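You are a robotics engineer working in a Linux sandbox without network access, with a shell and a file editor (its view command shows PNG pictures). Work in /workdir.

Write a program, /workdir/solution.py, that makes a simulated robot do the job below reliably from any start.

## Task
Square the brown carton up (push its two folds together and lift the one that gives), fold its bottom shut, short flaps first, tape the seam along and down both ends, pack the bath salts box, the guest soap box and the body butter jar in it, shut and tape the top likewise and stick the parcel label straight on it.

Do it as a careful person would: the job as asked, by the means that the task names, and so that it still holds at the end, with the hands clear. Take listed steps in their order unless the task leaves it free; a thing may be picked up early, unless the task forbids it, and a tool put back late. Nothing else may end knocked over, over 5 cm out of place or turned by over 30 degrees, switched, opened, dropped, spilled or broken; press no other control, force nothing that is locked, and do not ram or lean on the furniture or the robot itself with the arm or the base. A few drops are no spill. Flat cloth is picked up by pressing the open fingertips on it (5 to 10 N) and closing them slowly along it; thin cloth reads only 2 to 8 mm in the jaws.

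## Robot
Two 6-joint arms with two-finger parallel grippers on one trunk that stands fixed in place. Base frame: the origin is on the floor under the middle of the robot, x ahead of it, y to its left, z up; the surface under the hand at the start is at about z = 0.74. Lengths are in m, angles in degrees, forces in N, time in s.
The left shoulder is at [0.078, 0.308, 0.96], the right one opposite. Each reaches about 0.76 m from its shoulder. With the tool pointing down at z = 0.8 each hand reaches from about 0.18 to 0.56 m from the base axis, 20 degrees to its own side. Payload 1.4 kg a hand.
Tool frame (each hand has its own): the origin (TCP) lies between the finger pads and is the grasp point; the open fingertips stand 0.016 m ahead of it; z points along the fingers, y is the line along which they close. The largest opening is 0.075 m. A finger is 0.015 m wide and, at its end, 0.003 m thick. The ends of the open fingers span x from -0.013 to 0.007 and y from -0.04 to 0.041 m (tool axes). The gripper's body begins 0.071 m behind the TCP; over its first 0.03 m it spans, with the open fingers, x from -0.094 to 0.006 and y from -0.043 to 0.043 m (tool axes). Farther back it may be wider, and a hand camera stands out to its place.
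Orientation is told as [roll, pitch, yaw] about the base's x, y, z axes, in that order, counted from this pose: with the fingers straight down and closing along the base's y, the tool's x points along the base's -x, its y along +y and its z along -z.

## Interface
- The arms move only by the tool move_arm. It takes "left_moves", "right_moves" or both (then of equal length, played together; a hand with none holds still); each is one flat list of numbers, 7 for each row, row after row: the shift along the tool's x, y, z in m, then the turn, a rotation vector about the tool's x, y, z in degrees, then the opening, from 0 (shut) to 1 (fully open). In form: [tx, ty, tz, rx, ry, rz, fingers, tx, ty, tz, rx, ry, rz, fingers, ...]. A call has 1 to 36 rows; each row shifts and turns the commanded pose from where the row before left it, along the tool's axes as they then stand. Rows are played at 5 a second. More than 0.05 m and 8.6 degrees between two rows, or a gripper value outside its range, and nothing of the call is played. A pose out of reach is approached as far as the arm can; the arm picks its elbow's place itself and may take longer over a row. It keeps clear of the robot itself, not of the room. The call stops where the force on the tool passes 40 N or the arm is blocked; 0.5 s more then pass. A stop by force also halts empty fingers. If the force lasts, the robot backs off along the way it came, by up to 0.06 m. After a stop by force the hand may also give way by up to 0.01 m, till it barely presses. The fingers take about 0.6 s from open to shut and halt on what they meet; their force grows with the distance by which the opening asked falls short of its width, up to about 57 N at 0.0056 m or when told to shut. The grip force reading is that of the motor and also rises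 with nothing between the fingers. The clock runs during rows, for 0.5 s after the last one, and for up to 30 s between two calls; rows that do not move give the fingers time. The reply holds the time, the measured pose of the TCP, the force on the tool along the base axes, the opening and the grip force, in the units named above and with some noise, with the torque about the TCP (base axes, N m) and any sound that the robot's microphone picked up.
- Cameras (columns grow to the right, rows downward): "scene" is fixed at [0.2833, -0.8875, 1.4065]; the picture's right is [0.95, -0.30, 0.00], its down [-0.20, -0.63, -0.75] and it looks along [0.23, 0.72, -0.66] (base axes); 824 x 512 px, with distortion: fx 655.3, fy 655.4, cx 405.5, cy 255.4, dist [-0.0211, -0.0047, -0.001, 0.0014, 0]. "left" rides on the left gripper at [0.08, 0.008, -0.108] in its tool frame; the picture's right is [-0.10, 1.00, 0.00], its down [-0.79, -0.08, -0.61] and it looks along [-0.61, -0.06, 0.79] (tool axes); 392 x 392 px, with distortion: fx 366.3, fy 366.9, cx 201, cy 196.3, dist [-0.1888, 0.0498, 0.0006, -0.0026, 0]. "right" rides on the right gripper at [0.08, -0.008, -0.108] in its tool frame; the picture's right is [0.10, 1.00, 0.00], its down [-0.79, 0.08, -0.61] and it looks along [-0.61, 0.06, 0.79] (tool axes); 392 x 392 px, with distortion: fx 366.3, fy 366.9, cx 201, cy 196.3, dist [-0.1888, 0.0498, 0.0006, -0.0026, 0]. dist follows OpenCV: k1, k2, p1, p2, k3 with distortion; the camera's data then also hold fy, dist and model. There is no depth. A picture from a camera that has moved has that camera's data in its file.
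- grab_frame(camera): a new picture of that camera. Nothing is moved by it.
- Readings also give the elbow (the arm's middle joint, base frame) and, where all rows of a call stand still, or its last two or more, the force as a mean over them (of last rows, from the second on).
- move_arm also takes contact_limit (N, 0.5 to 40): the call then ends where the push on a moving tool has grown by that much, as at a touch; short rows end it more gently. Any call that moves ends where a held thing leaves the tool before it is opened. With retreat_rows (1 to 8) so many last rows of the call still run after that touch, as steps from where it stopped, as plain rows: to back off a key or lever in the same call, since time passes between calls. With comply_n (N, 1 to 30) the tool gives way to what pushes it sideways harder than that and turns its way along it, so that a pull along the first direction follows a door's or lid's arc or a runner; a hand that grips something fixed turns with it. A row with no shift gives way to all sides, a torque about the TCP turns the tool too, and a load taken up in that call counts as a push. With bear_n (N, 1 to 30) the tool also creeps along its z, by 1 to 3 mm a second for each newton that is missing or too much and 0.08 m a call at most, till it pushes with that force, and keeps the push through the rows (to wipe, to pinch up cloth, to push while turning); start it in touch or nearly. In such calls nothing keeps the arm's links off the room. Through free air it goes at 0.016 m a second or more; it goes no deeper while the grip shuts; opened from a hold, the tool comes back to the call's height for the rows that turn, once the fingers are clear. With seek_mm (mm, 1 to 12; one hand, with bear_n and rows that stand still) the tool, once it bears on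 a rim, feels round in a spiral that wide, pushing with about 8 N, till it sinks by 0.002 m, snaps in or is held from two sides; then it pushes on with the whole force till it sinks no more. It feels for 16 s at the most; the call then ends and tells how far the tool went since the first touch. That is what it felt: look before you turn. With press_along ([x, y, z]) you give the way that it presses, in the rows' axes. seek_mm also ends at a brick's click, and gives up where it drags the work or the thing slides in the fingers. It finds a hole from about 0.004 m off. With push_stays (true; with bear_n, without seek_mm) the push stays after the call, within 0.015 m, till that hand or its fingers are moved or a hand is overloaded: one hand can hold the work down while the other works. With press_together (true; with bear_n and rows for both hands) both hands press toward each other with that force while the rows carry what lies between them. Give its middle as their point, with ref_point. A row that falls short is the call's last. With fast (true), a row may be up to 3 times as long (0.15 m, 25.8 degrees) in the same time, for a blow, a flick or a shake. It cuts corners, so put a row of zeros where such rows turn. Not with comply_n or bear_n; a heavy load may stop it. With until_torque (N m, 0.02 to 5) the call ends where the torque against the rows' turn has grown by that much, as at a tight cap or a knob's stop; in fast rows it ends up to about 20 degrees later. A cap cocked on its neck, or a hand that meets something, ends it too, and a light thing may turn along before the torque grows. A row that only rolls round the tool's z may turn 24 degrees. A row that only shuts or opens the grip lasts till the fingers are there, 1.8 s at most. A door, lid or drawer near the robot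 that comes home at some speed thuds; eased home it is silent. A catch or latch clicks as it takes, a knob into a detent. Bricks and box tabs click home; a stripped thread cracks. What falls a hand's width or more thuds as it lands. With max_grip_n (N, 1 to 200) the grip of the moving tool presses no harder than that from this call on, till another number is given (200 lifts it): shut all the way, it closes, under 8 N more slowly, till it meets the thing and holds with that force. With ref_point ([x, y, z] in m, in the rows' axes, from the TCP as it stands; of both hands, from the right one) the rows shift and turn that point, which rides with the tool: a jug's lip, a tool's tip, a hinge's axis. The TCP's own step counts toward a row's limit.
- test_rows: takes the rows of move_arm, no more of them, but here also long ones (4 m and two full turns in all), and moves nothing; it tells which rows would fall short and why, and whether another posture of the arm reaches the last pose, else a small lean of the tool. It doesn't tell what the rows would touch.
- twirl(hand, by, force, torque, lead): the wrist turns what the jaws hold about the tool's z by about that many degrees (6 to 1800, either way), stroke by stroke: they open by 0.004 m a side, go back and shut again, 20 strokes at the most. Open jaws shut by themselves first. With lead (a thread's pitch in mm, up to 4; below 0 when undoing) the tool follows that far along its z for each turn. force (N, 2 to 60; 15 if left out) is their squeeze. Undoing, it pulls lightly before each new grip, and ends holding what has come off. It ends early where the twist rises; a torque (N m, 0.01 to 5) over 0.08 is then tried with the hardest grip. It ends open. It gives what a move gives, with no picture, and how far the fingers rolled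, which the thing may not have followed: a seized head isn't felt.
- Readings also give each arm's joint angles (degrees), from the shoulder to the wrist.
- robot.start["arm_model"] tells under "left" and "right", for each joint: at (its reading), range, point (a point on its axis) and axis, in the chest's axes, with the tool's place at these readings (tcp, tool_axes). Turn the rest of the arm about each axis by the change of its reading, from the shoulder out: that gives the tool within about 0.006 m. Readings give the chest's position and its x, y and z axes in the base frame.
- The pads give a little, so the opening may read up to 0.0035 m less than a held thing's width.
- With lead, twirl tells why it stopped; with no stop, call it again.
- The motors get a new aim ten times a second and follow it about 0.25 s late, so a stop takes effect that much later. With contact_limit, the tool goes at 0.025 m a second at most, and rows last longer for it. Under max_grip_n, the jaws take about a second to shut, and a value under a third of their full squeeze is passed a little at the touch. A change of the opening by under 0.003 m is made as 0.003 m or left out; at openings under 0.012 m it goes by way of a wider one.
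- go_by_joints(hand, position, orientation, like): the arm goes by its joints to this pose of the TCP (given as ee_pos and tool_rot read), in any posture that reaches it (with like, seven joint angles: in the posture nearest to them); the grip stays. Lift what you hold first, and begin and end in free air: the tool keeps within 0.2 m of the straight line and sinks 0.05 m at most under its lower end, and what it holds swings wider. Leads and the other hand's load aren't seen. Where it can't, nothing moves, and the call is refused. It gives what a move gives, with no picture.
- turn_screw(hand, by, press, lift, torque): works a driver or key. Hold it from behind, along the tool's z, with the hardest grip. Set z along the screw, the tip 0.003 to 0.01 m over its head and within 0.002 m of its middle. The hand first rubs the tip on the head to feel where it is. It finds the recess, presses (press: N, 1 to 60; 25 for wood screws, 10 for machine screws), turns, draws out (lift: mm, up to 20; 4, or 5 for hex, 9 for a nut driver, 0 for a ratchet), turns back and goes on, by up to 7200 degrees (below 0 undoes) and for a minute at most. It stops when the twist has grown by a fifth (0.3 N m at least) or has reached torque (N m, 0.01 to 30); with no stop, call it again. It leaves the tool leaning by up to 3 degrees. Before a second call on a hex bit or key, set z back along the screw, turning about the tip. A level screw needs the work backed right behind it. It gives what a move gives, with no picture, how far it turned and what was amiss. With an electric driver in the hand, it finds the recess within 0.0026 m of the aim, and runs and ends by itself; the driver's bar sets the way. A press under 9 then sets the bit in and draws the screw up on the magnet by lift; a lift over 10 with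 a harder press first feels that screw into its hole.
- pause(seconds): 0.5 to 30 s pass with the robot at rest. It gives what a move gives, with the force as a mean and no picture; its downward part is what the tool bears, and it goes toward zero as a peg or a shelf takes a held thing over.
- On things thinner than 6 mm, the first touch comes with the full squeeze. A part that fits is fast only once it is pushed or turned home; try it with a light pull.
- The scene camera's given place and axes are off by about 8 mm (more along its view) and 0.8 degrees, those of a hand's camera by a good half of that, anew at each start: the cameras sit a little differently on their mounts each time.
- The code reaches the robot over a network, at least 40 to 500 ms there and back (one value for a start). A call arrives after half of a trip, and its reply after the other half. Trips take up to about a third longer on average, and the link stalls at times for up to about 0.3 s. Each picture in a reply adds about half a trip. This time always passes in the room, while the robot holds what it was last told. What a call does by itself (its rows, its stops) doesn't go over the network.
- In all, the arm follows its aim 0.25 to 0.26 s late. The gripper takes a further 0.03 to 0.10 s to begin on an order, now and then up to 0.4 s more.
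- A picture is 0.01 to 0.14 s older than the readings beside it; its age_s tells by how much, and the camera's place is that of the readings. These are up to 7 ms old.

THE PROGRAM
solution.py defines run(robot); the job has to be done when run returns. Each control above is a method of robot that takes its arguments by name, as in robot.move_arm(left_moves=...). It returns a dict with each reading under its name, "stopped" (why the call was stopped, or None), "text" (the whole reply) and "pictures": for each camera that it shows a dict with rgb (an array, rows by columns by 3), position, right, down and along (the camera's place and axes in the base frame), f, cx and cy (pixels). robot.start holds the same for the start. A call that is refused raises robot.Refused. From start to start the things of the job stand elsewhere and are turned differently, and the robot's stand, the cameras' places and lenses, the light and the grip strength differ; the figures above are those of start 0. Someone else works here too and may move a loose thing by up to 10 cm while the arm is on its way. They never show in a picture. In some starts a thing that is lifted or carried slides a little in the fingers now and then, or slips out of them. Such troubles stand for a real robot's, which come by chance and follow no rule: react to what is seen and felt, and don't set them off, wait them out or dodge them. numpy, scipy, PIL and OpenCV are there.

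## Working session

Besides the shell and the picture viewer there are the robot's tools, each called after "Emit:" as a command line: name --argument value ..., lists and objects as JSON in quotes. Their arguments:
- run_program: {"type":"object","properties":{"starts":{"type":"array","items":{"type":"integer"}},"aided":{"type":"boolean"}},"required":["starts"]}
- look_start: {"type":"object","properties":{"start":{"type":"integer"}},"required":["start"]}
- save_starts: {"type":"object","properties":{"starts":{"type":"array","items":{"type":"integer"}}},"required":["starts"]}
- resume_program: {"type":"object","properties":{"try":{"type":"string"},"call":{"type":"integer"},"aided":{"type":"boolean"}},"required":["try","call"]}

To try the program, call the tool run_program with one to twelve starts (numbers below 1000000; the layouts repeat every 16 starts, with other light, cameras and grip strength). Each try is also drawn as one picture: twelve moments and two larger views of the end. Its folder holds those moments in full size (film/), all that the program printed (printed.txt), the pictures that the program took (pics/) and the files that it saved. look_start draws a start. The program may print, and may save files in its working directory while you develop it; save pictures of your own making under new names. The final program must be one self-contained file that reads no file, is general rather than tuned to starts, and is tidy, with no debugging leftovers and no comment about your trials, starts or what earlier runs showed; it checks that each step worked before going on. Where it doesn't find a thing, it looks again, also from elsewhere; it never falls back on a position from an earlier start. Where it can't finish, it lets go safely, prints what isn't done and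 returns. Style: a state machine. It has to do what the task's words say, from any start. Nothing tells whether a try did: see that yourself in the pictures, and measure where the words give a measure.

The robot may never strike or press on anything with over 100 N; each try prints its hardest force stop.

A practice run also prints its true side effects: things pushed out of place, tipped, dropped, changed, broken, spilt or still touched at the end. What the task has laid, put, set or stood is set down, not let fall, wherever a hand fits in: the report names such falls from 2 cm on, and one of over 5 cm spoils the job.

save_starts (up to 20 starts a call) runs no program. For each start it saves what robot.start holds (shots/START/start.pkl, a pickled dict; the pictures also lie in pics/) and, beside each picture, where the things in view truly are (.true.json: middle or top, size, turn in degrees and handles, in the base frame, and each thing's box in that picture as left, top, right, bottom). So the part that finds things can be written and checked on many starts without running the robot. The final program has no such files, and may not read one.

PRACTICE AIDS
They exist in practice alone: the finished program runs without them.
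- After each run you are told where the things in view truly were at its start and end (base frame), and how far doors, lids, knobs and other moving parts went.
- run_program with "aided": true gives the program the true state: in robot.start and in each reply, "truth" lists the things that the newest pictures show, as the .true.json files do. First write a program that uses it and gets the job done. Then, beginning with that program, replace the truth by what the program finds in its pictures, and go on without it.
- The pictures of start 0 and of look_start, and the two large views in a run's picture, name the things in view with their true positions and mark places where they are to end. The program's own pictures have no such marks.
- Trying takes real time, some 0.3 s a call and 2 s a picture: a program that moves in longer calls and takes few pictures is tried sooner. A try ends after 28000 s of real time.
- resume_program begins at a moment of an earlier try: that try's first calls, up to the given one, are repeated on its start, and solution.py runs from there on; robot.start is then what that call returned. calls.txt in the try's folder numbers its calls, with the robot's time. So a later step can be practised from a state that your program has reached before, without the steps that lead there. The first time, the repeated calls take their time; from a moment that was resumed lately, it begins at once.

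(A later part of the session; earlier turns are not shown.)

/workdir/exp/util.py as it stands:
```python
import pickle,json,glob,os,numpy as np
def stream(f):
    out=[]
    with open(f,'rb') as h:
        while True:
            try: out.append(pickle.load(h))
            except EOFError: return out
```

```bash
cd /workdir; cat p/d_vision.py p/e_things.py p/f_eyes.py
```

```text
# ---------------------------------------------------------------- fitting shapes to pictures

COLOURS = {  # hue and its spread, range of saturation, range of value
    'white': (0, 180, 0, 0.17, 0.62, 1),
    'dark': (0, 180, 0, 1, 0, 0.42),
    'teal': (180, 17, 0.28, 1, 0.2, 1),
    'purple': (274, 24, 0.2, 1, 0.2, 1),
    'pink': (340, 35, 0.14, 1, 0.12, 1),
    'green': (121, 41, 0.09, 0.45, 0.15, 0.85),
    'blue': (218, 20, 0.25, 1, 0.2, 1),
}


class Shape:
    """Edges (pairs of ends), boxes that hide what lies behind them, and (colour, points) on the faces."""

    def __init__(self, edges=(), solids=(), spots=()):
        self.edges, self.solids, self.spots = np.reshape(edges, (-1, 2, 3)), list(solids), list(spots)

    def __add__(self, other):
        return Shape(np.concatenate([self.edges, other.edges]), self.solids + other.solids, self.spots + other.spots)

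    def moved(self, p, R):
        return Shape(self.edges @ R.T + p, [Box(p + R @ b.centre, R @ b.axes, b.half) for b in self.solids],
                     [(colour, points @ R.T + p) for colour, points in self.spots])

    def placed(self, x, y, yaw):
        return self.moved(np.array([x, y, 0]), rot(yaw * UP))

    def samples(self, spacing):
        """For points along the edges: which edge, and how far along it."""
        lengths = np.linalg.norm(self.edges[:, 1] - self.edges[:, 0], axis=1)
        counts = np.ceil(lengths / spacing).astype(int)
        which = np.repeat(np.arange(len(counts)), counts)
        return which, (np.arange(len(which)) - np.repeat(np.cumsum(counts) - counts, counts) + 0.5) / counts[which]

    def points(self, which, shares):
        return self.edges[which, 0] + shares[:, None] * (self.edges[which, 1] - self.edges[which, 0])

    def hides(self, eye, points):
        hidden = np.zeros(len(points), bool)
        for box in self.solids:
            start, rays = (eye - box.centre) @ box.axes, (points - eye) @ box.axes + 1e-9
            crossings = (np.array([-1, 1])[:, None, None] * np.maximum(box.half - 0.0008, 2e-4) - start) / rays
            enters, leaves = crossings.min(0).max(1), crossings.max(0).min(1)
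            hidden |= (enters < leaves) & (enters < 0.998) & (leaves > 0)
        return hidden


class View:
    def __init__(self, picture, eye, axes):
        self.picture, self.eye, self.axes = picture, eye, axes
        self.rgb = cv2.GaussianBlur(np.asarray(picture['rgb'], np.float32), (0, 0), 0.7)
        self.tone = np.sqrt(self.rgb + 10)
        self.free = np.zeros(self.rgb.shape[:2], np.uint8)
        self.free[3:-3, 3:-3] = 1
        self.maps = {}

    def project(self, points, pose=None):
        eye, axes = pose or (self.eye, self.axes)
        local, lens = (points - eye) @ axes, self.picture
        x, y = (local[..., i] / np.maximum(local[..., 2], 1e-3) for i in (0, 1))
        k1, k2, p1, p2 = lens['dist'][:4]
        r2 = np.minimum(x * x + y * y, 1.2)
        k = 1 + k1 * r2 + k2 * r2 * r2
        return np.stack([lens['cx'] + lens['f'] * (x * k + 2 * p1 * x * y + p2 * (r2 + 2 * x * x)),
                         lens['cy'] + lens['fy'] * (y * k + 2 * p2 * x * y + p1 * (r2 + 2 * y * y))], -1)

    def cover(self, points, radius):
        """Leave out the part of the picture that this convex piece of the robot takes up."""
        points = np.concatenate([points + share * (points[:, None] - points) for share in (0, 0.25, 0.5)]).reshape(-1, 3)
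        local = (points - self.eye) @ self.axes
        ahead = (local[:, 2] > 0.025) & (np.abs(local[:, :2]).max(1) < 1.3 * local[:, 2])
        if ahead.any():
            ring = np.array([heading(a) for a in range(0, 360, 45)]) @ self.axes.T
            pixels = self.project((points[ahead, None] + radius * ring).reshape(-1, 3))
            cv2.fillConvexPoly(self.free, cv2.convexHull(pixels.astype(np.int32)), 0)

    def lookup(self, image, pixels):
        columns, rows = (np.clip(pixels[..., i] + 0.5, 0, image.shape[1 - i] - 1).astype(int) for i in (0, 1))
        return image[rows, columns]

    def evidence(self, kind, blur):
        """A colour's map, or for 'edge' one whose complex values hold twice the gradient's angle."""
        if (kind, blur) not in self.maps:
            if kind == 'edge':
                gx, gy = (cv2.Sobel(self.tone, cv2.CV_32F, *order) / 8 for order in ((1, 0), (0, 1)))
                image = np.dstack([(gx * gx - gy * gy).sum(2), 2 * (gx * gy).sum(2)])
                image /= np.linalg.norm(image, axis=2, keepdims=True) + 0.1
                image *= self.free[..., None]
                image = cv2.GaussianBlur(image, (0, 0), blur) - cv2.GaussianBlur(image, (0, 0), 4 * blur)
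                image = (image[..., 0] + 1j * image[..., 1]) * math.hypot(1, blur / 1.2)
            else:
                hue, spread, palest, fullest, darkest, lightest = COLOURS[kind]
                h, s, v = cv2.split(cv2.cvtColor(np.minimum(self.rgb / 255, 1), cv2.COLOR_RGB2HSV))
                image = (np.abs(wrap(h - hue)) <= spread) & (palest <= s) & (s <= fullest) & (darkest <= v) & (v <= lightest)
                image = cv2.GaussianBlur(image.astype(np.float32), (0, 0), blur) - 0.35
            self.maps[kind, blur] = image * self.free
        return self.maps[kind, blur]

    def seen_edges(self, shape, spacing):
        which, shares = shape.samples(spacing)
        keep = ~shape.hides(self.eye, shape.points(which, shares))
        which, shares = which[keep], shares[keep]
        points = shape.points(which, shares)
        along = self.project(shape.points(which, shares + 0.01)) - self.project(points)
        return which, shares, points, along / (np.linalg.norm(along, axis=1, keepdims=True) + 1e-9)

    def score(self, shape, shifts, step):
        """How well the shape fits the picture when moved by each of the shifts."""
        _, _, points, along = self.seen_edges(shape, max(2 * step, 0.008))
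        blur = max(1, round(0.5 * step * self.picture['f'] / norm(shape.edges.mean((0, 1)) - self.eye)))
        found = self.lookup(self.evidence('edge', blur), self.project(points + shifts[:, None]))
        total = -(found @ (along[:, 0] - 1j * along[:, 1]) ** 2).real * max(2 * step, 0.008) / 0.01
        for colour, spots in shape.spots:
            spots = spots[~shape.hides(self.eye, spots)]
            found = self.lookup(self.evidence(colour, blur), self.project(spots + shifts[:, None]))
            total += found.sum(1) * (0.6 if colour in ('white', 'dark') else 2)
        return total

    def match(self, shape, reach):
        """The picture's edge next to each visible point of the shape's edges, sought `reach` pixels across it."""
        which, shares, points, along = self.seen_edges(shape, 0.005)
        pixels = self.project(points)
        keep = self.lookup(self.free, pixels) > 0
        which, shares, pixels, along = which[keep], shares[keep], pixels[keep], along[keep]
        across, offsets = along[:, ::-1] * [1, -1], np.arange(-reach - 1.25, reach + 1.3, 0.25)
        if not keep.any():
            return which, shares, pixels, across, np.zeros(0, bool)
        lines = pixels[:, None] + offsets[:, None] * across[:, None]
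        profile = sum(cv2.remap(self.tone, (lines + k * along[:, None]).astype(np.float32), None, cv2.INTER_LINEAR)
                      for k in (-2, 0, 2)) / 3
        slope, offsets = np.linalg.norm(profile[:, 8:] - profile[:, :-8], axis=-1), offsets[5:-5]
        peaks = slope[:, 1:-1] * (slope[:, 1:-1] >= np.maximum(slope[:, 2:], slope[:, :-2]))
        best = (np.sqrt(peaks) * np.exp(-0.5 * (offsets / reach) ** 2)).argmax(1)
        return which, shares, pixels + offsets[best, None] * across, across, peaks[np.arange(len(best)), best] > 0.45


def grid(reach, step, depth=0):
    steps = np.arange(-round(reach / step), round(reach / step) + 1) * step
    return np.array([(x, y, z) for x in steps for y in steps for z in (steps if depth else [0])])


def near(likely, errors):
    return lambda x: (x - likely) / errors


def adjust(model, x, prior, matches, tolerances):
    """Change x so that the edges of model(x) = (shape, views' poses) fall on their matches and prior(x) stays small."""
    def misses(x):
        shape, poses = model(x)
        return np.concatenate([((view.project(shape.points(which, shares), pose) - pixels) * across)[strong].sum(1)
                               for (view, (which, shares, pixels, across, strong)), pose in zip(matches, poses)]
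                              + [prior(x)])

    trust = np.concatenate([np.full(m[4].sum(), 30 / max(m[4].sum(), 60)) for _, m in matches])
    miss, change = misses(x), np.zeros(len(x))
    slopes = np.column_stack([(misses(x + step) - miss) / 1e-5 for step in 1e-5 * np.eye(len(x))])
    for tolerance in tolerances:
        weights = np.ones(len(miss))
        weights[:len(trust)] = trust / (1 + ((miss + slopes @ change)[:len(trust)] / tolerance) ** 2)
        change = -np.linalg.solve(slopes.T * weights @ slopes, slopes.T * weights @ miss)
    return x + change


def refine(model, x, prior, views, reaches=(5, 3, 2, 2)):
    """Match and adjust in turn. Gives x and the share of the edges that fit."""
    for reach in (*reaches, 0):
        shape, poses = model(x)
        for view, pose in zip(views, poses):
            view.eye, view.axes = pose
        matches = [(view, view.match(shape, reach or 1.5)) for view in views]
        if reach:
            x = adjust(model, x, prior, matches, [reach, reach / 2, reach / 3, reach / 3])
    strong = np.concatenate([match[4] for _, match in matches])
    return x, strong.sum() / max(len(strong), 0.3 * len(shape.samples(0.005)[0]))


def search(make, views, centre, reach, others, step):
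    """Places (x, y and one of `others`) of the shape make(place) round the centre, with their scores, best first."""
    shifts, found = grid(reach, step), []
    for other in others:
        shape = make(np.array([*centre[:2], *other], float))
        scores = sum(view.score(shape, shifts, step) for view in views)
        for _ in range(3):
            best = scores.argmax()
            found.append((scores[best], np.array([*(centre[:2] + shifts[best, :2]), *other], float)))
            scores[np.linalg.norm(shifts - shifts[best], axis=1) < 3.5 * step] = -np.inf
    return sorted(found, key=lambda pair: -pair[0])


def locate(make, views, centre, reach, others, errors, step=0.008, extra=Shape()):
    """The best place of a shape, and the share of its edges that the pictures show there."""
    poses, results = [(view.eye, view.axes) for view in views], []
    for _, place in search(lambda x: make(x) + extra, views, centre, reach, others, step)[:4]:
        place, share = refine(lambda x: (make(x) + extra, poses), place, near(place, errors), views)
        results.append((sum(view.score(make(place) + extra, np.zeros((1, 3)), 0.003)[0] for view in views), place, share))
    return max(results, key=lambda result: result[0])[1:]


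# ---------------------------------------------------------------- what the things look like

TRAY_FLOOR, LABEL_HEIGHT = TABLE + 0.004, TABLE + 0.075
SIZES = {'salts': (0.12, 0.052, 0.038), 'soap': (0.078, 0.05, 0.03), 'jar': (0.05, 0.05, 0.04)}
LABEL = (0.114, 0.076)
LONG, SHORT, DEEP, FLAP, CARD = 0.24, 0.17, 0.101, 0.086, 0.004


def chain(points):
    return list(zip(points, points[1:]))


def outline(length, width, z):
    return chain([(length * i / 2, width * j / 2, z) for i, j in ((1, 1), (-1, 1), (-1, -1), (1, -1), (1, 1))])


def circle(radius, z, count=16):
    return np.array([radius * heading(360 * i / count) + z * UP for i in range(count + 1)])


def dots(xs, ys, z):
    return np.array([(x, y, z) for x in xs for y in ys])


def printed_box(size, colour):
    length, width, height = size
    top, xs = TRAY_FLOOR + height, length * np.linspace(-0.42, 0.42, 7)
    posts = [(a, (*a[:2], TRAY_FLOOR)) for a, _ in outline(length, width, top)]
    return Shape(outline(length, 0.7 * width, top) + posts, [Box([0, 0, top - height / 2], 0, np.divide(size, 2))],
                 [('white', dots(xs, width * np.array([-0.27, 0.27]), top)),
                  (colour, dots(xs, width * np.array([-0.43, 0.43]), top))])


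def jar_shape():
    radius, top = SIZES['jar'][0] / 2, TRAY_FLOOR + SIZES['jar'][2]
    return Shape(chain(circle(radius, top)), [Box([0, 0, top - 0.02], yaw, [0.018, 0.018, 0.02]) for yaw in (0, 45)],
                 [('white', circle(0.02, top, 10)), ('pink', circle(radius, top - 0.024, 10))])


def label_shape():
    """The label on its feeder; it overhangs toward -x."""
    return Shape(outline(*LABEL, LABEL_HEIGHT), [Box([0.026, 0, TABLE + 0.036], 0, [0.059, 0.06, 0.036])],
                 [('white', dots(np.linspace(-0.05, 0.05, 6), (-0.033, 0, 0.033), LABEL_HEIGHT)),
                  ('dark', dots(np.linspace(-0.02, 0.07, 5), (-0.048, 0.048), LABEL_HEIGHT))])


def tray_shape():
    places = np.linspace(-0.09, 0.09, 7)
    return Shape(outline(0.2, 0.21, TABLE + 0.011), [], [('green', dots(places, places, TRAY_FLOOR))])


def fingers_shape():
    """The open fingers' outline as the hand's camera sees it, in tool axes."""
    line = FINGER + [0, 0.0375, 0]
    return Shape(chain(line) + chain(line * [1, -1, 1]))


def gun_shape(k=(0.065, 0.011, 0.042, 0.119, 0.031, 0.056, 0.0525, 0.0363, 0.229, -0.035, 0.0115, 0.053)):
    """The tape gun on its side, from the middle of its handle."""
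    top, hub, roller = TABLE + k[2], np.array([k[3], k[4], TABLE + k[5]]), np.array([k[8], k[9], TABLE + k[11]])
    rings = chain(hub + circle(k[6], 0, 24)) + chain(hub + circle(k[7], 0, 24)) + chain(roller + circle(k[10], 0, 12))
    solids = [Box([0, 0, TABLE + 0.029], 0, [0.064, 0.012, 0.016]), Box(roller - 0.027 * UP, 0, [0.012, 0.012, 0.027]),
              *(Box(hub - 0.027 * UP, yaw, [0.05, 0.021, 0.027]) for yaw in (0, 45, 90, 135))]
    return Shape(outline(2 * k[0], 2 * k[1], top) + rings, solids,
                 [('blue', np.vstack([dots(np.linspace(-0.055, 0.055, 12), [0], top), hub + circle(0.028, 0, 10)]))])


def leaflet_shape(lean=27):
    """The leaflet's board, from the middle of its foot; it leans toward +x."""
    board = Shape(outline(0.297, 0.42, 0), [Box([0, 0, -0.003], 0, [0.148, 0.21, 0.003])],
                  [('white', dots((-0.14, 0.14), np.linspace(-0.2, 0.2, 11), 0)),
                   ('white', dots(np.linspace(-0.1, 0.1, 5), (-0.203, 0.203), 0))])
    R = rot([0, lean - 90, 0])
    return board.moved(TABLE * UP + 0.1485 * R[:, 0], R)


class Carton:
    """The carton's pose and folds. Its own axes: u along the long walls, v across them, w through the tube.

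    Walls and their upper flaps are numbered 0 (at -v), 1 (at +u), 2 (at +v) and 3 (at -u); `lower` is the angle of the
    other four flaps. A lying carton rests on wall 0 and is placed by that wall's middle.
    """

    def __init__(self, x, y, yaw, skew=90.0, flaps=(0, 0, 0, 0), lower=0, lying=False):
        self.yaw, self.skew, self.flaps, self.lower, self.lying = yaw, skew, np.array(flaps, float), lower, lying
        self.u, self.v = heading(yaw), UP if lying else heading(yaw + 90)
        self.axes = np.column_stack([self.u, self.v, cross(self.u, self.v)])
        self.place = np.array([x, y, TABLE])
        self.slant = cosd(skew) * self.u + sind(skew) * self.v
        self.middle = self.place + (CARD * UP + SHORT / 2 * self.slant if lying
                                    else (DEEP / 2 + (CARD / 2 if lower else FLAP)) * UP)

    def wall(self, i):
        """A wall's middle, its axes (along, outward, through the tube), its length and its depth."""
        along, side = (self.u, self.slant, -self.u, -self.slant)[i], (-self.slant, self.u, self.slant, -self.u)[i]
        out = cross(along, self.axes[:, 2])
        return (self.middle + side * (SHORT, LONG)[i % 2] / 2 + out * CARD / 2, np.column_stack([along, out, self.axes[:, 2]]),
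                (LONG, SHORT)[i % 2], DEEP - 2 * CARD * (i % 2))

    def panels(self):
        boxes = []
        for i in range(4):
            middle, axes, length, depth = self.wall(i)
            boxes.append(Box(middle, axes, [length / 2, CARD / 2, depth / 2]))
            for end, angle in ((1, self.flaps[i]), (-1, self.lower)):
                bent = axes * [1, 1, end] @ rot([angle, 0, 0])
                boxes.append(Box(middle + end * depth / 2 * axes[:, 2] + FLAP / 2 * bent[:, 2], bent,
                                 [length / 2 - 0.003, CARD / 2, FLAP / 2]))
        return boxes

    def shape(self):
        boxes = self.panels()
        return Shape(np.concatenate([box.centre + (PANEL_EDGES[:6 if i % 3 else 8] * box.half) @ box.axes.T
                                     for i, box in enumerate(boxes)]), boxes)


PANEL_EDGES = np.array([[(a[0], face, a[1]), (b[0], face, b[1])] for a, b in chain([(1, -1), (1, 1), (-1, 1), (-1, -1), (1, -1)])
                        for face in (-1, 1)])
SHAPES = {'salts': printed_box(SIZES['salts'], 'teal'), 'soap': printed_box(SIZES['soap'], 'purple'), 'jar': jar_shape(),
          'label': label_shape(), 'tray': tray_shape(), 'gun': gun_shape(), 'leaflet': leaflet_shape(),
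          'flat': Carton(0, 0, 0, skew=2.2, lying=True).shape()}


# ---------------------------------------------------------------- looking

USUAL_POSTURES = np.array([(20.0, 20, 85, 70, 90, 0), (45.0, 45, 70, 45, 90, 0), (-10.0, 30, 90, 55, 90, 0)])


def picture_pose(picture):
    left, _, right = np.linalg.svd(np.column_stack([picture[key] for key in ('right', 'down', 'along')]))
    return np.array(picture['position'], float), left @ right


class Eyes:
    def __init__(self, hands):
        self.hands, self.random = hands, np.random.default_rng(0)
        self.scene = picture_pose(hands.robot.start['pictures']['scene'])
        self.mounts, self.errors, self.doubt = {}, np.zeros(2 * ARM_ERRORS + 6), [0.03, 0.03, 8]
        for arm in (hands.left, hands.right):
            (eye, axes), (p, R) = picture_pose(hands.robot.start['pictures'][arm.name]), arm.reading
            self.mounts[arm] = (R.T @ (eye - p), R.T @ axes)

    def camera(self, arm, p, R):
        return p + R @ self.mounts[arm][0], R @ self.mounts[arm][1]

    def view(self, arm=None):
        """A new picture from this arm's camera, or from the scene camera."""
        name = arm.name if arm else 'scene'
        picture = self.hands.robot.grab_frame(camera=name)['pictures'][name]
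        view = View(picture, *(self.camera(arm, arm.p, arm.R) if arm else self.scene))
        view.arm, view.joints = arm, arm and arm.joints
        for each in (self.hands.left, self.hands.right):
            parts = arm_parts(each.side, each.p, each.R, each.width / 0.075)
            for points, radius in parts[:3] if each is arm else parts:
                view.cover(points, radius + (0 if each is arm else 0.008))
        return view

    def viewpoints(self, arm, target, boxes, distances=(0.33, 0.5), lowest=45):
        """Rows of joint angles at which the arm is clear and its camera has the target above the fingertips."""
        count = 6000
        turns = self.random.uniform((0, 0, 0), (360, 90 - lowest, 360), (count, 3))
        axes = Rotation.from_euler('ZYZ', turns, degrees=True).as_matrix() @ DOWN
        eyes = target - axes @ unit([0, -0.1, 1]) * self.random.uniform(*distances, (count, 1))
        R = axes @ self.mounts[arm][1].T
        joints = inverse(arm.side, eyes - R @ self.mounts[arm][0], R)
        joints = joints[slack(joints).min(1) > 8][:400]
        return joints[clearance(arm.side, joints, arm.shape(1.0), boxes, self.hands.other(arm).balls()).min(1) > 0.035]

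    def view_from(self, arm, joints, boxes):
        places, axes, _ = forward(arm.side, joints)
        self.hands.travel(arm, (places[0], axes[0], 1.0), boxes)
        self.hands.wait(0.5)
        return self.view(arm)

    def views_round(self, arm, targets, boxes, **options):
        """One picture of each target, from postures that differ as much as they can."""
        chosen, views = [], []
        for target in targets:
            rows = self.viewpoints(arm, target, boxes, **options)
            if len(rows):
                gaps = [np.linalg.norm((rows - other) * JOINT_WEIGHTS, axis=1) for other in chosen or [arm.joints]]
                chosen.append(rows[np.min(gaps, 0).argmax() if chosen else gaps[0].argmin()])
        while chosen:
            joints = chosen.pop(np.linalg.norm((chosen - arm.joints) * JOINT_WEIGHTS, axis=1).argmin())
            views.append(self.view_from(arm, joints, boxes))
        return views

    def fit_mount(self, arm, views):
        """Place the camera on its hand by the fingers, which alone stay sharp in the mean of its pictures."""
        mean = View(dict(views[0].picture, rgb=np.mean([view.picture['rgb'] for view in views], 0)), *self.mounts[arm])
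        shifts = grid(0.016, 0.002, depth=True)
        eye = mean.eye - shifts[mean.score(fingers_shape(), shifts, 0.002).argmax()]
        eye, share = refine(lambda x: (fingers_shape(), [(x, mean.axes)]), eye, near(eye, 0.005), [mean])
        if share > 0.7:
            self.mounts[arm] = (eye, mean.axes)

    def calibrate(self, views, places, rough=False):
        """Fit the arms' errors, the scene camera and the things' places together, so that all pictures agree."""
        arms, names = (self.hands.left, self.hands.right), list(places)
        given = picture_pose(self.hands.robot.start['pictures']['scene'])

        def split(x):
            errors, scene, things = np.split(x, [2 * ARM_ERRORS, 2 * ARM_ERRORS + 6])
            return (dict(zip(arms, errors.reshape(2, -1))), (given[0] + 0.008 * scene[:3], given[1] @ rot(0.7 * scene[3:])),
                    dict(zip(names, things.reshape(-1, 3))))

        def model(x):
            errors, scene, things = split(x)
            return together(things), [self.camera(view.arm, *calibrated(view.arm.side, view.joints, errors[view.arm]))
                                      if view.arm else scene for view in views]

        def prior(x):
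            """All errors are small, and those at the fingertips are some millimetres."""
            tips = [calibrated(arm.side, joints, errors)[0] - forward(arm.side, joints)[0][0]
                    for arm, errors in split(x)[0].items() for joints in USUAL_POSTURES]
            return np.concatenate([x[:len(self.errors)], np.ravel(tips) / 0.008, stay(x[len(self.errors):])])

        x = np.concatenate([self.errors, *places.values()])
        stay = near(x[len(self.errors):], np.tile(self.doubt, len(names)))
        if rough:
            matches = [(view, view.match(together({name: line_up(name, places[name], view) for name in names}), 6))
                       for view in views]
            for _ in range(2):
                x = adjust(model, x, prior, matches, [30, 15, 8, 4, 3, 3])
        x, share = refine(model, x, prior, views, (6, 4, 3) if rough else (5, 3, 2, 2))
        errors, self.scene, things = split(x)
        self.errors = x[:len(self.errors)]
        for arm in arms:
            arm.errors = errors[arm]
        places.update(things)
        return share


def together(places):
    return sum((SHAPES[name].placed(*place) for name, place in places.items()), Shape())


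def line_up(name, place, view):
    """Where a thing shows in a picture whose camera is not calibrated yet; out of the way if it hardly shows."""
    shape = SHAPES[name].placed(*place)
    if view.lookup(view.free, view.project(shape.edges[:, 0])).mean() < 0.3:
        return place + [0, 5, 0]
    return search(lambda x: SHAPES[name].placed(*x), [view], place, 0.066, place[2] + np.arange(-9, 10, 3)[:, None], 0.006)[0][1]


def find(name, views, centre, reach, step=0.008):
    yaws = {'jar': [0], 'label': range(-50, 51, 10), 'leaflet': range(-30, 31, 5), 'gun': range(-90, 91, 8),
            'flat': range(-135, -44, 3)}.get(name, range(0, 180, 10))
    return locate(lambda x: SHAPES[name].placed(*x), views, centre, reach, [[yaw] for yaw in yaws], (0.01, 0.01, 10), step)
```

```bash
cd /workdir; cat exp/off.py exp/sv.py exp/sv2.py
```

```text
"""offline replay helpers"""
import sys; sys.path[:0]=['/workdir','/workdir/exp']
from lib1 import *
from util import *
from PIL import Image
import time
def rgb(f): return np.array(Image.open(f).convert('RGB'))
class Replay:
    def __init__(s,run):
        s.O=stream(run+'/obs.pkl'); s.run=run; s.files={c:sorted(glob.glob(f'{run}/pics/*_{c}.png')) for c in('left','right','scene')}; s.T0={}
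        for o in s.O:
            for t in o.get('truth') or []: s.T0.setdefault(t['name'],t)
        for o in s.O:
            for c,p in o['pictures'].items(): p['file']=s.files[c].pop(0)
        s.start=s.O[0]; s.hands=Hands(s); s.eyes=Eyes(s.hands)
    def grab_frame(s,camera):
        p=s.cur['pictures'][camera]; return {'pictures':{camera:dict(p,rgb=rgb(p['file']))}}
    def views(s):
        T={}
        for o in s.O[1:]:
            if 'left_ee_pos' in o: s.hands.take(o)
            for t in o.get('truth') or []: T[t['name']]=t
            if o['call']=='grab_frame':
                s.cur=o; c=o['kw']['camera']; v=s.eyes.view(getattr(s.hands,c,None)); v.n=o['n']; v.T=dict(T); yield v
def show(v,shape=None,k=1,col=(255,0,0)):
    im=v.picture['rgb'].copy(); im[v.free==0]=im[v.free==0]//2+np.uint8([0,0,60]); im=cv2.resize(im,None,fx=k,fy=k,interpolation=cv2.INTER_CUBIC)
    if shape is not None:
        for p in v.project(v.seen_edges(shape,0.005)[2]): cv2.circle(im,tuple(((p+.5)*k-.5).clip(-9,9999).round().astype(int)),1 if k>1 else 0,col,-1)
    return im
def sheet(ims,cols,f='/workdir/v/a.png'):
    H=ims[0].shape[0]; ims=[cv2.resize(i,(i.shape[1]*H//i.shape[0],H),interpolation=cv2.INTER_AREA) for i in ims]; rows=[np.hstack(ims[i:i+cols]) for i in range(0,len(ims),cols)]; W=max(r.shape[1] for r in rows)
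    Image.fromarray(np.vstack([np.pad(r,((0,0),(0,W-r.shape[1]),(0,0))) for r in rows])).save(f)
TN={'salts':'bath salts box','soap':'guest soap box','jar':'body butter jar','label':'parcel label','tray':'toiletries tray','flat':'brown carton','gun':'blue tape gun','leaflet':'carton leaflet'}
def true_place(n,T):
    t=T[TN[n]]; return np.array([*(t['handles'][0]+.0055*heading(t['yaw']) if n=='gun' else t['centre'])[:2],t['yaw']+90*(n in('label','leaflet'))])
def errs(places,T): return ' '.join(f"{n}{I([*(1000*(p-true_place(n,T))[:2]),0 if n=='jar' else wrap(p[2]-true_place(n,T)[2],180)])}" if TN[n] in T else f'{n}@{I(p*[1000,1000,1])}' for n,p in places.items())
def showing(V,c,r=.1,k=.5): return [v for v in V if np.mean(v.lookup(v.free,v.project(np.array([c[0],c[1],.76])+grid(r,r/2))))>k]
def repose(r,V):
    for v in V:
        if v.arm: v.eye,v.axes=r.eyes.camera(v.arm,*calibrated(v.arm.side,v.joints,v.arm.errors))
def everything(places): return sum((SHAPES[n].placed(*p) for n,p in places.items()),Shape())
def run(robot):
    spy=Spy(robot); h=spy.hands=Hands(spy); T=spy.truth; e=Eyes(h); e.view()
    boxes=[Box([0.55,0,0.76],0,[0.35,0.9,0.08]),Box([0.85,-0.4,0.85],0,[0.22,0.45,0.17])]
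    rest=lambda a:(np.array([0.26,a.side*0.48,1.02]),rot(a.side*30*UP)@DOWN,1.0)
    tray=np.array([*T['toiletries tray']['centre'][:2],0.77]) if 'toiletries tray' in T else np.array([.45,.08,.77])
    c=T['brown carton']; car=np.array(c['centre'])+0.085*heading(c['yaw'])
    h.travel(h.right,rest(h.right),boxes)
    e.views_round(h.left,[np.array([.45,.05,.75])],boxes,distances=(.48,.55),lowest=65)
    e.views_round(h.left,[tray+[.05,0,0]]*6+[car]*4,boxes)
    h.travel(h.left,rest(h.left),boxes)
    e.views_round(h.right,[np.array([.45,-.25,.75])],boxes,distances=(.48,.55),lowest=65)
    e.views_round(h.right,[tray+[.05,0,0]]*4+[car]*6,boxes)
    e.views_round(h.right,[np.array([.47,-.58,.75])],boxes,distances=(.45,.55),lowest=65)
    e.views_round(h.right,[np.array(T['blue tape gun']['centre'] if 'blue tape gun' in T else [.5,-.6,.77])]*2,boxes,distances=(.3,.4),lowest=60)
    h.travel(h.right,rest(h.right),boxes); e.view()
from off import *
for st in (13,5):
    r=Replay(f'runs/070_start{st}'); W=list(r.views()); V=W[1:-1]; t=time.time(); places={}
    for n,v,c in (('tray',V[0],[.45,.05]),('flat',V[11],[.45,-.18]),('gun',V[22],[.42,-.58])):
        places[n],sh=find(n,[v],c,.2,.012); print(n,round(sh,2),end=' ')
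    print(errs(places,r.T0),'%.1f'%(time.time()-t)); V=W[1:]
    for arm in (r.hands.left,r.hands.right): r.eyes.fit_mount(arm,[v for v in V if v.arm is arm])
    repose(r,V); sh=r.eyes.calibrate(V,places,True); print('  rough %.2f'%sh,errs(places,r.T0),'%.1f'%(time.time()-t)); tray=places.pop('tray')
    for n in ('salts','soap','jar','label'):
        places[n],sh=find(n,showing(V,tray)[:6],tray[:2]+[.17*(n=='label'),0],.16); print('  %.2f'%sh,end='')
    sh=r.eyes.calibrate(V,places); print('  fine %.2f'%sh,errs(places,r.T0),'%.1f'%(time.time()-t)); G=together(places); E=[]
    for v in V:
        p0=(v.eye,v.axes); x,s=refine(lambda x:(G.moved(x@p0[1][:,:2].T,np.eye(3)),[p0]),np.zeros(2),near(0,.01),[v]); E.append(norm(x)*1000)
    print('   resid mm',np.round(E,1))
    g=places['gun']; U=showing(V,g+[.1,0,0],.08,.3); poses=[(v.eye,v.axes) for v in U]; x0=np.r_[g,gun_shape.__defaults__[0]]
    x,sh=refine(lambda x:(gun_shape(x[3:]).placed(*x[:3]),poses),x0,near(x0,np.r_[.005,.005,3,[.004]*12]),U,(5,4,3,2,2)); print(len(U),sh,(x-x0)[:3],x[3:])
sheet([show(V[i],G,2)[:640] for i in (22,24)]+[show(V[-1],G,2)[100:900,:1568]],2)
```

View /workdir/start0/pics/000_scene.png

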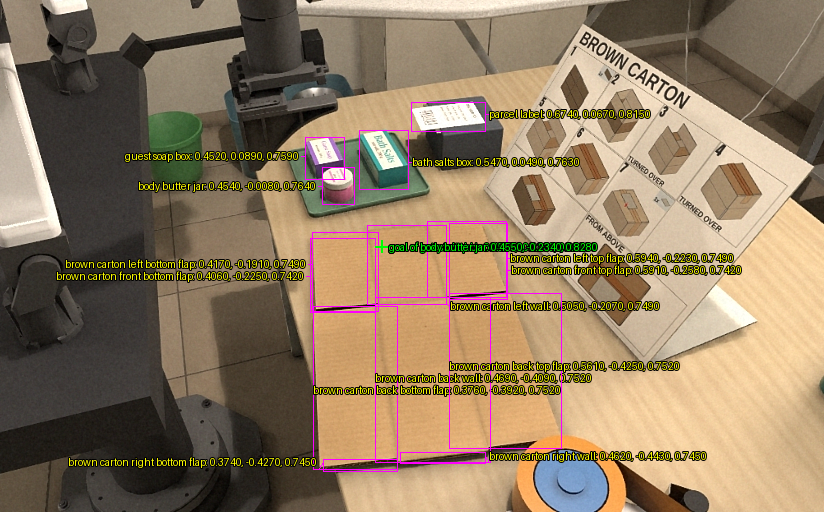

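```bash
cd /workdir; for f in sq flip fold s1 s3 s4 s7; do echo "#### $f"; cat exp/$f.py; done
```

```text
#### sq
def square(b):
    c=b.truth['brown carton']; u=hv(c['yaw']); v=np.cross(Z,u); O=np.array(c['centre'])-0.12*u-0.02*v; O[2]=0.74
    RL=aim(-Z+0.55*u+0.45*v,-u)
    RR=aim(-Z-0.15*u+0.35*v,x=-u)
    F=O+0.41*u; H=O+0.24*u-0.015*u
    pl=O-0.010*u
    off=(0.006,0,0.016)
    b.go(L=(tcp(pl+0.12*Z,RL),RL,0),R=(tcp(F+0.015*u+0.12*Z,RR,off),RR,0),quiet=True)
    b.go(L=(tcp(pl+0.02*Z,RL),),R=(tcp(F+0.015*u+0.02*Z,RR,off),),quiet=True)
    b.go(L=(tcp(pl-0.012*Z,RL),),R=(tcp(F+0.015*u+0.001*Z,RR,off),),step=0.006,quiet=True)
    b.go(R=(tcp(F-0.03*u+0.001*Z,RR,off),),step=0.006,quiet=True)
    b.go(L=(tcp(pl-0.012*Z+0.018*u,RL),),R=(tcp(F-0.10*u+0.035*Z-0.012*v,RR,off),),step=0.006)
    b.go(L=(tcp(pl-0.005*Z,RL),),R=(tcp(F-0.06*u+0.05*Z,RR,off),),step=0.01)
    b.look()
    ways=[]
    for a in (30,45,60,72):
        R=aim(-Z-(0.15-a/200)*u+(0.35+a/300)*v,x=-u)
        ways.append((tcp(H-0.015*u+0.17*(cosd(a)*u+sind(a)*Z)-(0.005+a*0.0002)*Z,R,off),R))
    b.go(R=ways,step=0.01); b.look()
    R=aim(-Z+0.25*u+0.6*v,x=-u)
    def arc(a,dz=0.024,du=0.012): return (tcp(H-du*u+0.17*(cosd(a)*u+sind(a)*Z)-dz*Z,R,off),R)
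    RL=aim(-Z+0.75*u+0.45*v,-u)
    b.go(L=(tcp(O-0.003*u,RL),RL),R=arc(82),step=0.01)
    b.go(R=arc(94),step=0.01); b.look()
    b.go(L=[(b.L.cp-0.03*u+0.04*Z,),(b.L.cp-0.2*u+0.2*Z-0.05*v,)],quiet=True)
    b.go(R=[arc(110),arc(125)],step=0.01); b.look()
    p0=b.R.cp.copy()
    def at(a,du):
        p=p0+du*u; p[2]=p0[2]+0.17*(sind(a)-sind(125)); return (p,)
    b.go(R=[at(140,0.02),at(150,0.04),at(158,0.05)],step=0.008); b.look()
    b.go(R=[at(a,0.05+0.17*(cosd(a)-cosd(158))) for a in (145,130,115,100)],step=0.015,quiet=True)
    b.go(R=(b.R.cp+0.04*Z+0.02*u,),quiet=True); b.look()
    b.mark('square')
#### flip
def max_pitch(P,u,v,want):
    p=want
    while p>0 and margin('right',P,aim(v*cosd(p)-Z*sind(p),x=u))<3: p-=1
    return p
def turn_pinch(b,flap='back bottom',xc=0.46,yc=-0.27):
    T=b.truth; t=T[f'brown carton {flap} flap']; v=unit((np.array(t['pivot'])-t['centre'])*[1,1,0]); u=np.cross(v,Z)
    H=np.array(t['pivot']); p0=14
    d=v*cosd(p0)-Z*sind(p0); R=aim(d,x=u); P=H-0.062*v+0.004*Z
    while margin('right',P-0.05*v,R)<2: p0+=1; d=v*cosd(p0)-Z*sind(p0); R=aim(d,x=u)
    print('p0',p0)
    b.go(R=[(b.R.cp+0.03*Z-0.05*v,None,0.8)],quiet=True)
    b.go(R=by_joints(b.R,P-0.06*v+0.08*Z,R)+[(P-0.05*v,R)]); b.grab('right')
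    b.go(R=(P,),step=0.015); b.grab('right')
    b.go(R=[(None,None,0)]*2); print(b.R.gf); b.look()
    b.mark('pinched')
    F0=H+0.186*v; F0[2]=0.74; v1=np.array([1.,0,0]); u1=np.array([0,-1.,0]); F1=np.array([xc-0.085,yc,0.74])
    for tilt in (15,30,45,58,68,78,90):
        k=min(1,tilt/58); vv=unit(v+(v1-v)*k); uu=np.cross(vv,Z); F=F0+(F1-F0)*k
        ax=vv*cosd(tilt)-Z*sind(tilt); n=vv*sind(tilt)+Z*cosd(tilt)
        lead=max(0,min(25,100-tilt)); 
        for _ in range(3):
            P=F-0.186*ax+0.17*n-0.062*(vv*cosd(tilt+lead)-Z*sind(tilt+lead))
            lead=max_pitch(P,uu,vv,tilt+max(0,min(25,100-tilt)))-tilt
        b.go(R=(P,aim(vv*cosd(tilt+lead)-Z*sind(tilt+lead),x=uu)),step=0.02); b.look(); print('    ',tilt,lead,b.R.tq,I(np.array(b.truth['brown carton back wall']['centre'])*1000))
    b.mark('stood')
    b.go(R=[(None,None,0.5)]*2); b.go(R=(b.R.cp+0.05*Z-0.03*v1,rot(15*u1)@b.R.cR)); b.look()
    b.mark('free')
#### fold
def frame(b):
    """middle of the standing carton's upper rim, u (to the right), v (away), w (along the short walls)"""
    T=b.truth; c=T['brown carton']; u=hv(c['yaw']); s=1
    if u[1]>0: u=-u; s=-1
    v=np.cross(Z,u); a=T['brown carton left wall']['now']
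    f=np.array(c['centre']); k=np.array(T['brown carton back wall']['centre'])
    sg=np.sign((k-f)@v); w=s*u*cosd(a)+sg*v*sind(a)
    m=f+0.085*w; top=f[2]+0.0505; m[2]=top
    return m,u,v,w*sg
def fold_short(b,overs=(110,110),g=0.6):
    m,u,v,w=frame(b); print('frame',I(m*1000),u,w)
    A=np.column_stack([u,v,Z]); boxes=[(m+s*0.1*w,A,np.array([0.12,0.017,0.087])) for s in (-1,1)]
    def path(s,angles,r=0.062):
        side='left' if s<0 else 'right'
        tips=[m+s*0.122*u-0.005*w+r*(Z*cosd(a)-s*u*sind(a)) for a in angles]
        wish=aim(-Z-s*0.45*u+0.35*v,y=-u)
        return fit_path(side,tips,(0,-s*0.0375*g,0.016),wish,g,boxes,gap=0.008)
    l,r=path(-1,[-20])[0],path(1,[-20])[0]
    b.go(L=by_joints(b.L,l[0]-0.06*u,l[1],g)+[l],quiet=True); print(I(l[1][:,2]*100),I(r[1][:,2]*100))
    b.go(R=[(b.R.cp+0.03*Z-0.02*v,None,g)],quiet=True)
    b.go(R=by_joints(b.R,r[0]+0.03*Z-0.02*v+0.02*u,r[1],g)+[r],quiet=True); b.look()
    def do(A,**k):
        L,R=path(-1,A),path(1,A); b.go(L=L,R=R,step=0.01,**k); b.look(); return L,R
    for A in ((0,15,30),(45,60),(75,90),(100,overs[0])): L,R=do(A)
    print(I(L[-1][1][:,2]*100),I(R[-1][1][:,2]*100))
    do((90,70,50,30),quiet=True)
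    for o in overs[1:]:
        do((50,70,90,o)); do((90,70,50),quiet=True)
    b.mark('short')
def fold_long(b):
    m,u,v,w=frame(b); m=m+0.003*Z; print('frame',I(m*1000),u,w)
    def at(s,a,r=0.065): return m+s*0.089*v+s*0.055*u+r*(Z*cosd(a)-s*v*sind(a))
    def path(s,tips):
        if s<0: return fit_path('left',tips,(0,-0.0375,0.016),aim(-Z+0.8*u+0.55*v,y=v),1.0,weight=(1,1,2))
        return fit_path('right',tips,(0,-0.0375*0.6,0.016),aim(-Z-0.7*u,y=-v),0.6,weight=(1,1,2))
    l=path(-1,[m-0.12*v-0.1*u+0.12*Z,at(-1,-20)+0.05*Z,at(-1,-20)])
    r=path(1,[m+0.11*u+0.03*v+0.105*Z,m+0.075*u+0.115*v+0.105*Z,at(1,-22)])
    print(I(l[-1][1][:,2]*100),I(r[-1][1][:,2]*100),I(l[-1][1][:,1]*100),I(r[-1][1][:,1]*100))
    b.go(L=(b.L.cp+0.05*Z-0.06*u-0.03*v,),R=(b.R.cp+0.05*Z+0.06*u-0.02*v,),quiet=True); b.look()
    b.go(L=by_joints(b.L,*l[0])+l[1:],quiet=True); b.look()
    b.go(R=by_joints(b.R,*r[0])+r[1:],quiet=True); b.look()
    b.mark('ready')
    def do(A,**k):
        L,R=[path(s,[at(s,a) for a in A]) for s in (-1,1)]; b.go(L=L,R=R,step=0.01,**k); b.look(); return L,R
    for A in ((0,15),(30,),(45,60),(75,90)): L,R=do(A)
    b.mark('long')
    do((70,50,30),quiet=True)
#### s1
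def fold_long(b):
    m,u,v,w=frame(b); print('frame',I(m*1000),u,w)
    A=np.column_stack([u,v,Z]); flaps=[(m+s*0.1*w,A,np.array([0.12,0.017,0.089])) for s in (-1,1)]
    H=m+0.085*w+0.068*u
    def S(lean,d,g,back=0,dz=0):
        R=aim(v*sind(lean)-Z*cosd(lean),x=u)
        return tcp(H-d*v+dz*Z-back*R[:,2],R,(0,0.0375*g,0.016)),R,g
    lean=20
    while min(margin('right',*S(lean,0.03,1,k)[:2]) for k in (0,0.09))<3: lean+=1
    print('lean',lean)
    rb=hand_boxes(*S(lean,0.02,1))+hand_boxes(*S(lean+10,0.02,0.3))
    l=fit_path('left',[m-0.065*u-0.015*v+z*Z for z in (0.05,-0.004)],(0,0,0.016),aim(-Z+1.0*u+0.2*v,y=v),0,flaps+rb)
    print(I(l[-1][1][:,2]*100))
    b.go(L=shifted(b.L,0.03*Z-0.03*u),R=shifted(b.R,0.05*Z+0.03*u-0.02*v),quiet=True)
    b.go(L=l,quiet=True)
    b.go(R=by_joints(b.R,*S(lean,0.0,1,0.1)),quiet=True); b.look(); b.grab('right')
    b.go(R=[S(lean,0.01,1,0.05),S(lean,0.02,1,0,-0.004)],step=0.015); b.look(); b.grab('right')
    b.mark('straddle')
    b.go(R=[S(lean+3,0.02,g,0,-0.004) for g in (0.9,0.8,0.7,0.6)]); b.look()
    b.go(R=[S(lean+8,0.02,g,0,-0.004) for g in (0.5,0.4,0.3,0.25)]); b.look(); b.grab('right')
    b.mark('trapped')
def run(robot):
    b=Bot(robot); b.restore(MARK); b.look()
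    fold_long(b)
#### s3
def run(robot):
    b=Bot(robot); b.restore(MARK); b.look(); print(b.L)
    m,u,v,w=frame(b); print('frame',I(m*1000),u,w)
    H=m+0.085*w+0.068*u+0.002*Z
    def P(lean,g,r):
        R=aim(v*sind(lean)-Z*cosd(lean),x=u)
        return tcp(H-r*R[:,2],R),R,g
    b.go(R=[P(20,.7,0.004),P(20,.4,0.006),P(20,0,0.008),P(20,0,0.008)]); b.look()
    b.go(R=[P(35,0,0.008),P(50,0,0.008)],ang=4); b.look()
    b.mark('trapped')
    m,u,v,w=frame(b)
    def at(s,a,r,du): return m+0.003*Z+s*0.087*v+du*u+r*(Z*cosd(a)-s*v*sind(a))+0.002*(Z*sind(a)+s*v*cosd(a))
    rb=hand_boxes(b.R.p,b.R.R,0)
    def left(tips): return fit_path('left',tips,(0,0,0.016),aim(-Z+1.0*u-0.1*v,y=v),0,rb)
    l=left([m-0.11*u-0.02*v+0.06*Z,m-0.11*u+0.01*v+0.095*Z,at(1,25,.075,-.085),at(1,48,.06,-.08)]); print(I(l[-1][1][:,2]*100))
    b.go(L=l,step=0.02); b.look()
    b.go(L=left([at(1,56,.058,-.08)])); b.look()
    b.go(R=[P(48,0.35,0.008),P(48,0.35,0.008)]); b.look()
    b.go(R=[P(45,0.35,0.06),P(40,0.35,0.12)],ang=4); b.look()
    b.go(L=left([at(1,a,.058,-.08) for a in (70,85,100)]),step=0.01); b.look()
    b.mark('far')
    m,u,v,w=frame(b)
    def right(tips): return fit_path('right',tips,(0,0,0.016),aim(-Z-0.35*u+0.9*v,y=-u),0)
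    r=right([at(-1,-20,0.13,0.03),at(-1,-15,0.07,0.02)])
    b.go(R=by_joints(b.R,*r[0])+r[1:],quiet=True); b.look()
    for A in ((0,15),(30,45),(60,75),(90,98)): b.go(R=right([at(-1,a,.065,.02) for a in A]),step=0.01); b.look()
    b.mark('long')
#### s4
def both_long(b,du=0.035,g=0.5):
    m,u,v,w=frame(b); print('frame',I(m*1000),u,w)
    def at(s,a,r=0.066): return m+0.003*Z+s*0.087*v+s*du*u+r*(Z*cosd(a)-s*v*sind(a))+0.002*(Z*sind(a)+s*v*cosd(a))
    def path(s,tips):
        if s<0: return fit_path('left',tips,(0,-0.0375*g,0.016),aim(-Z+1.0*u+0.3*v,y=v),g,weight=(1,1,2))
        return fit_path('right',tips,(0,-0.0375*g,0.016),aim(-Z-0.8*u,y=-v),g,weight=(1,1,2))
    l=path(-1,[at(-1,-20)+0.06*Z,at(-1,-15)])
    r=path(1,[at(1,8)+0.05*Z,at(1,8)])
    print(I(l[-1][1][:,2]*100),I(r[-1][1][:,2]*100),I(l[-1][1][:,1]*100),I(r[-1][1][:,1]*100))
    b.go(R=by_joints(b.R,*r[0])+r[1:],quiet=True)
    b.go(L=by_joints(b.L,*l[0])+l[1:],quiet=True); b.look()
    b.mark('ready')
    def do(A,**k):
        L,R=path(-1,[at(-1,a) for a,_ in A]),path(1,[at(1,a) for _,a in A]); b.go(L=L,R=R,step=0.01,**k); b.look(); return L,R
    for A in (((0,23),(15,35)),((32,45),),((48,55),),((62,65),),((78,78),),((92,92),)): L,R=do(A)
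    b.mark('long')
def run(robot):
    b=Bot(robot); b.restore(MARK); b.look()
    b.go(L=shifted(b.L,0.05*Z-0.02*u0(b),0.12*Z-0.08*u0(b)),quiet=True); b.wait(3)
    b.go(R=[(None,None,0.6)]*2); b.go(R=shifted(b.R,-0.05*b.R.cR[:,2],-0.09*b.R.cR[:,2]+0.03*Z)); b.look()
    b.mark('rest')
    both_long(b)
def u0(b): return frame(b)[1]
#### s7
def both_long(b,g=0.65):
    m,u,v,w=frame(b); print('frame',I(m*1000),u,w)
    off=np.array([0,-0.0375*g,0.016]); H=m+0.003*Z-0.087*v-0.035*u
    def left(tips): return fit_path('left',tips,off,aim(-Z+1.4*u+0.25*v,y=v),g,weight=(1,1,2))
    def at(a,r=0.068,lead=0): return m+0.003*Z+(0.087-lead)*v+0.04*u+r*(Z*cosd(a)-v*sind(a))+0.002*(Z*sind(a)+v*cosd(a))
    def right(tips): return fit_path('right',tips,(0.004,0,0.016),aim(-Z-0.5*u-0.3*v,x=-v+0.2*u),0,need=2)
    l=left([H-0.05*v+0.115*Z-0.08*u,H-0.025*v+0.115*Z-0.02*u,H-0.02*v+0.07*Z]); r=right([at(8,.068)+0.04*Z,at(8)])
    print(I(r[-1][1][:,2]*100))
    assert b.go(R=by_joints(b.R,*r[0])+r[1:],quiet=True)
    assert b.go(L=by_joints(b.L,*l[0])+l[1:],quiet=True); b.look()
    b.go(L=left([H+d*v+0.071*Z for d in (0,0.016,0.02)]),R=right([at(23),at(35,.07,.012),at(48,.068,.02)]),step=0.01); b.look()
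    b.go(L=left([H+d*v+0.071*Z for d in (0.014,0.006)]),R=right([at(62,.066,.018),at(78,.064,.01)]),step=0.01); b.look()
    b.go(R=right([at(102,.06,.002)]),step=0.01); b.look()
    b.mark('far')
    r0=b.R.cp.copy(); m=frame(b)[0]; H=m+0.003*Z-0.087*v-0.035*u
    def show():
        b.look(); m1=frame(b)[0]; t=b.L.p+b.L.R@off-H; print('    tip v,z',I([1000*(t@v-(m1-m)@v),1000*t[2]]))
    for dv,z,back in ((0.035,.073,.022),(0.053,.07,.036),(0.064,.062,.04),(0.072,.048,.028),(0.076,.028,.012),(0.072,.01,.004),(0.066,-.008,0)):
        b.go(L=left([H+dv*v+z*Z]),R=(r0-back*v,),step=0.008); show(); print('    ',b.R.tq,b.L.tq)
    b.go(R=shifted(b.R,0.04*Z+0.02*u,0.1*Z+0.1*u)); b.look()
    b.mark('long')
def run(robot):
    b=Bot(robot); b.restore(MARK); b.look()
    both_long(b)
```

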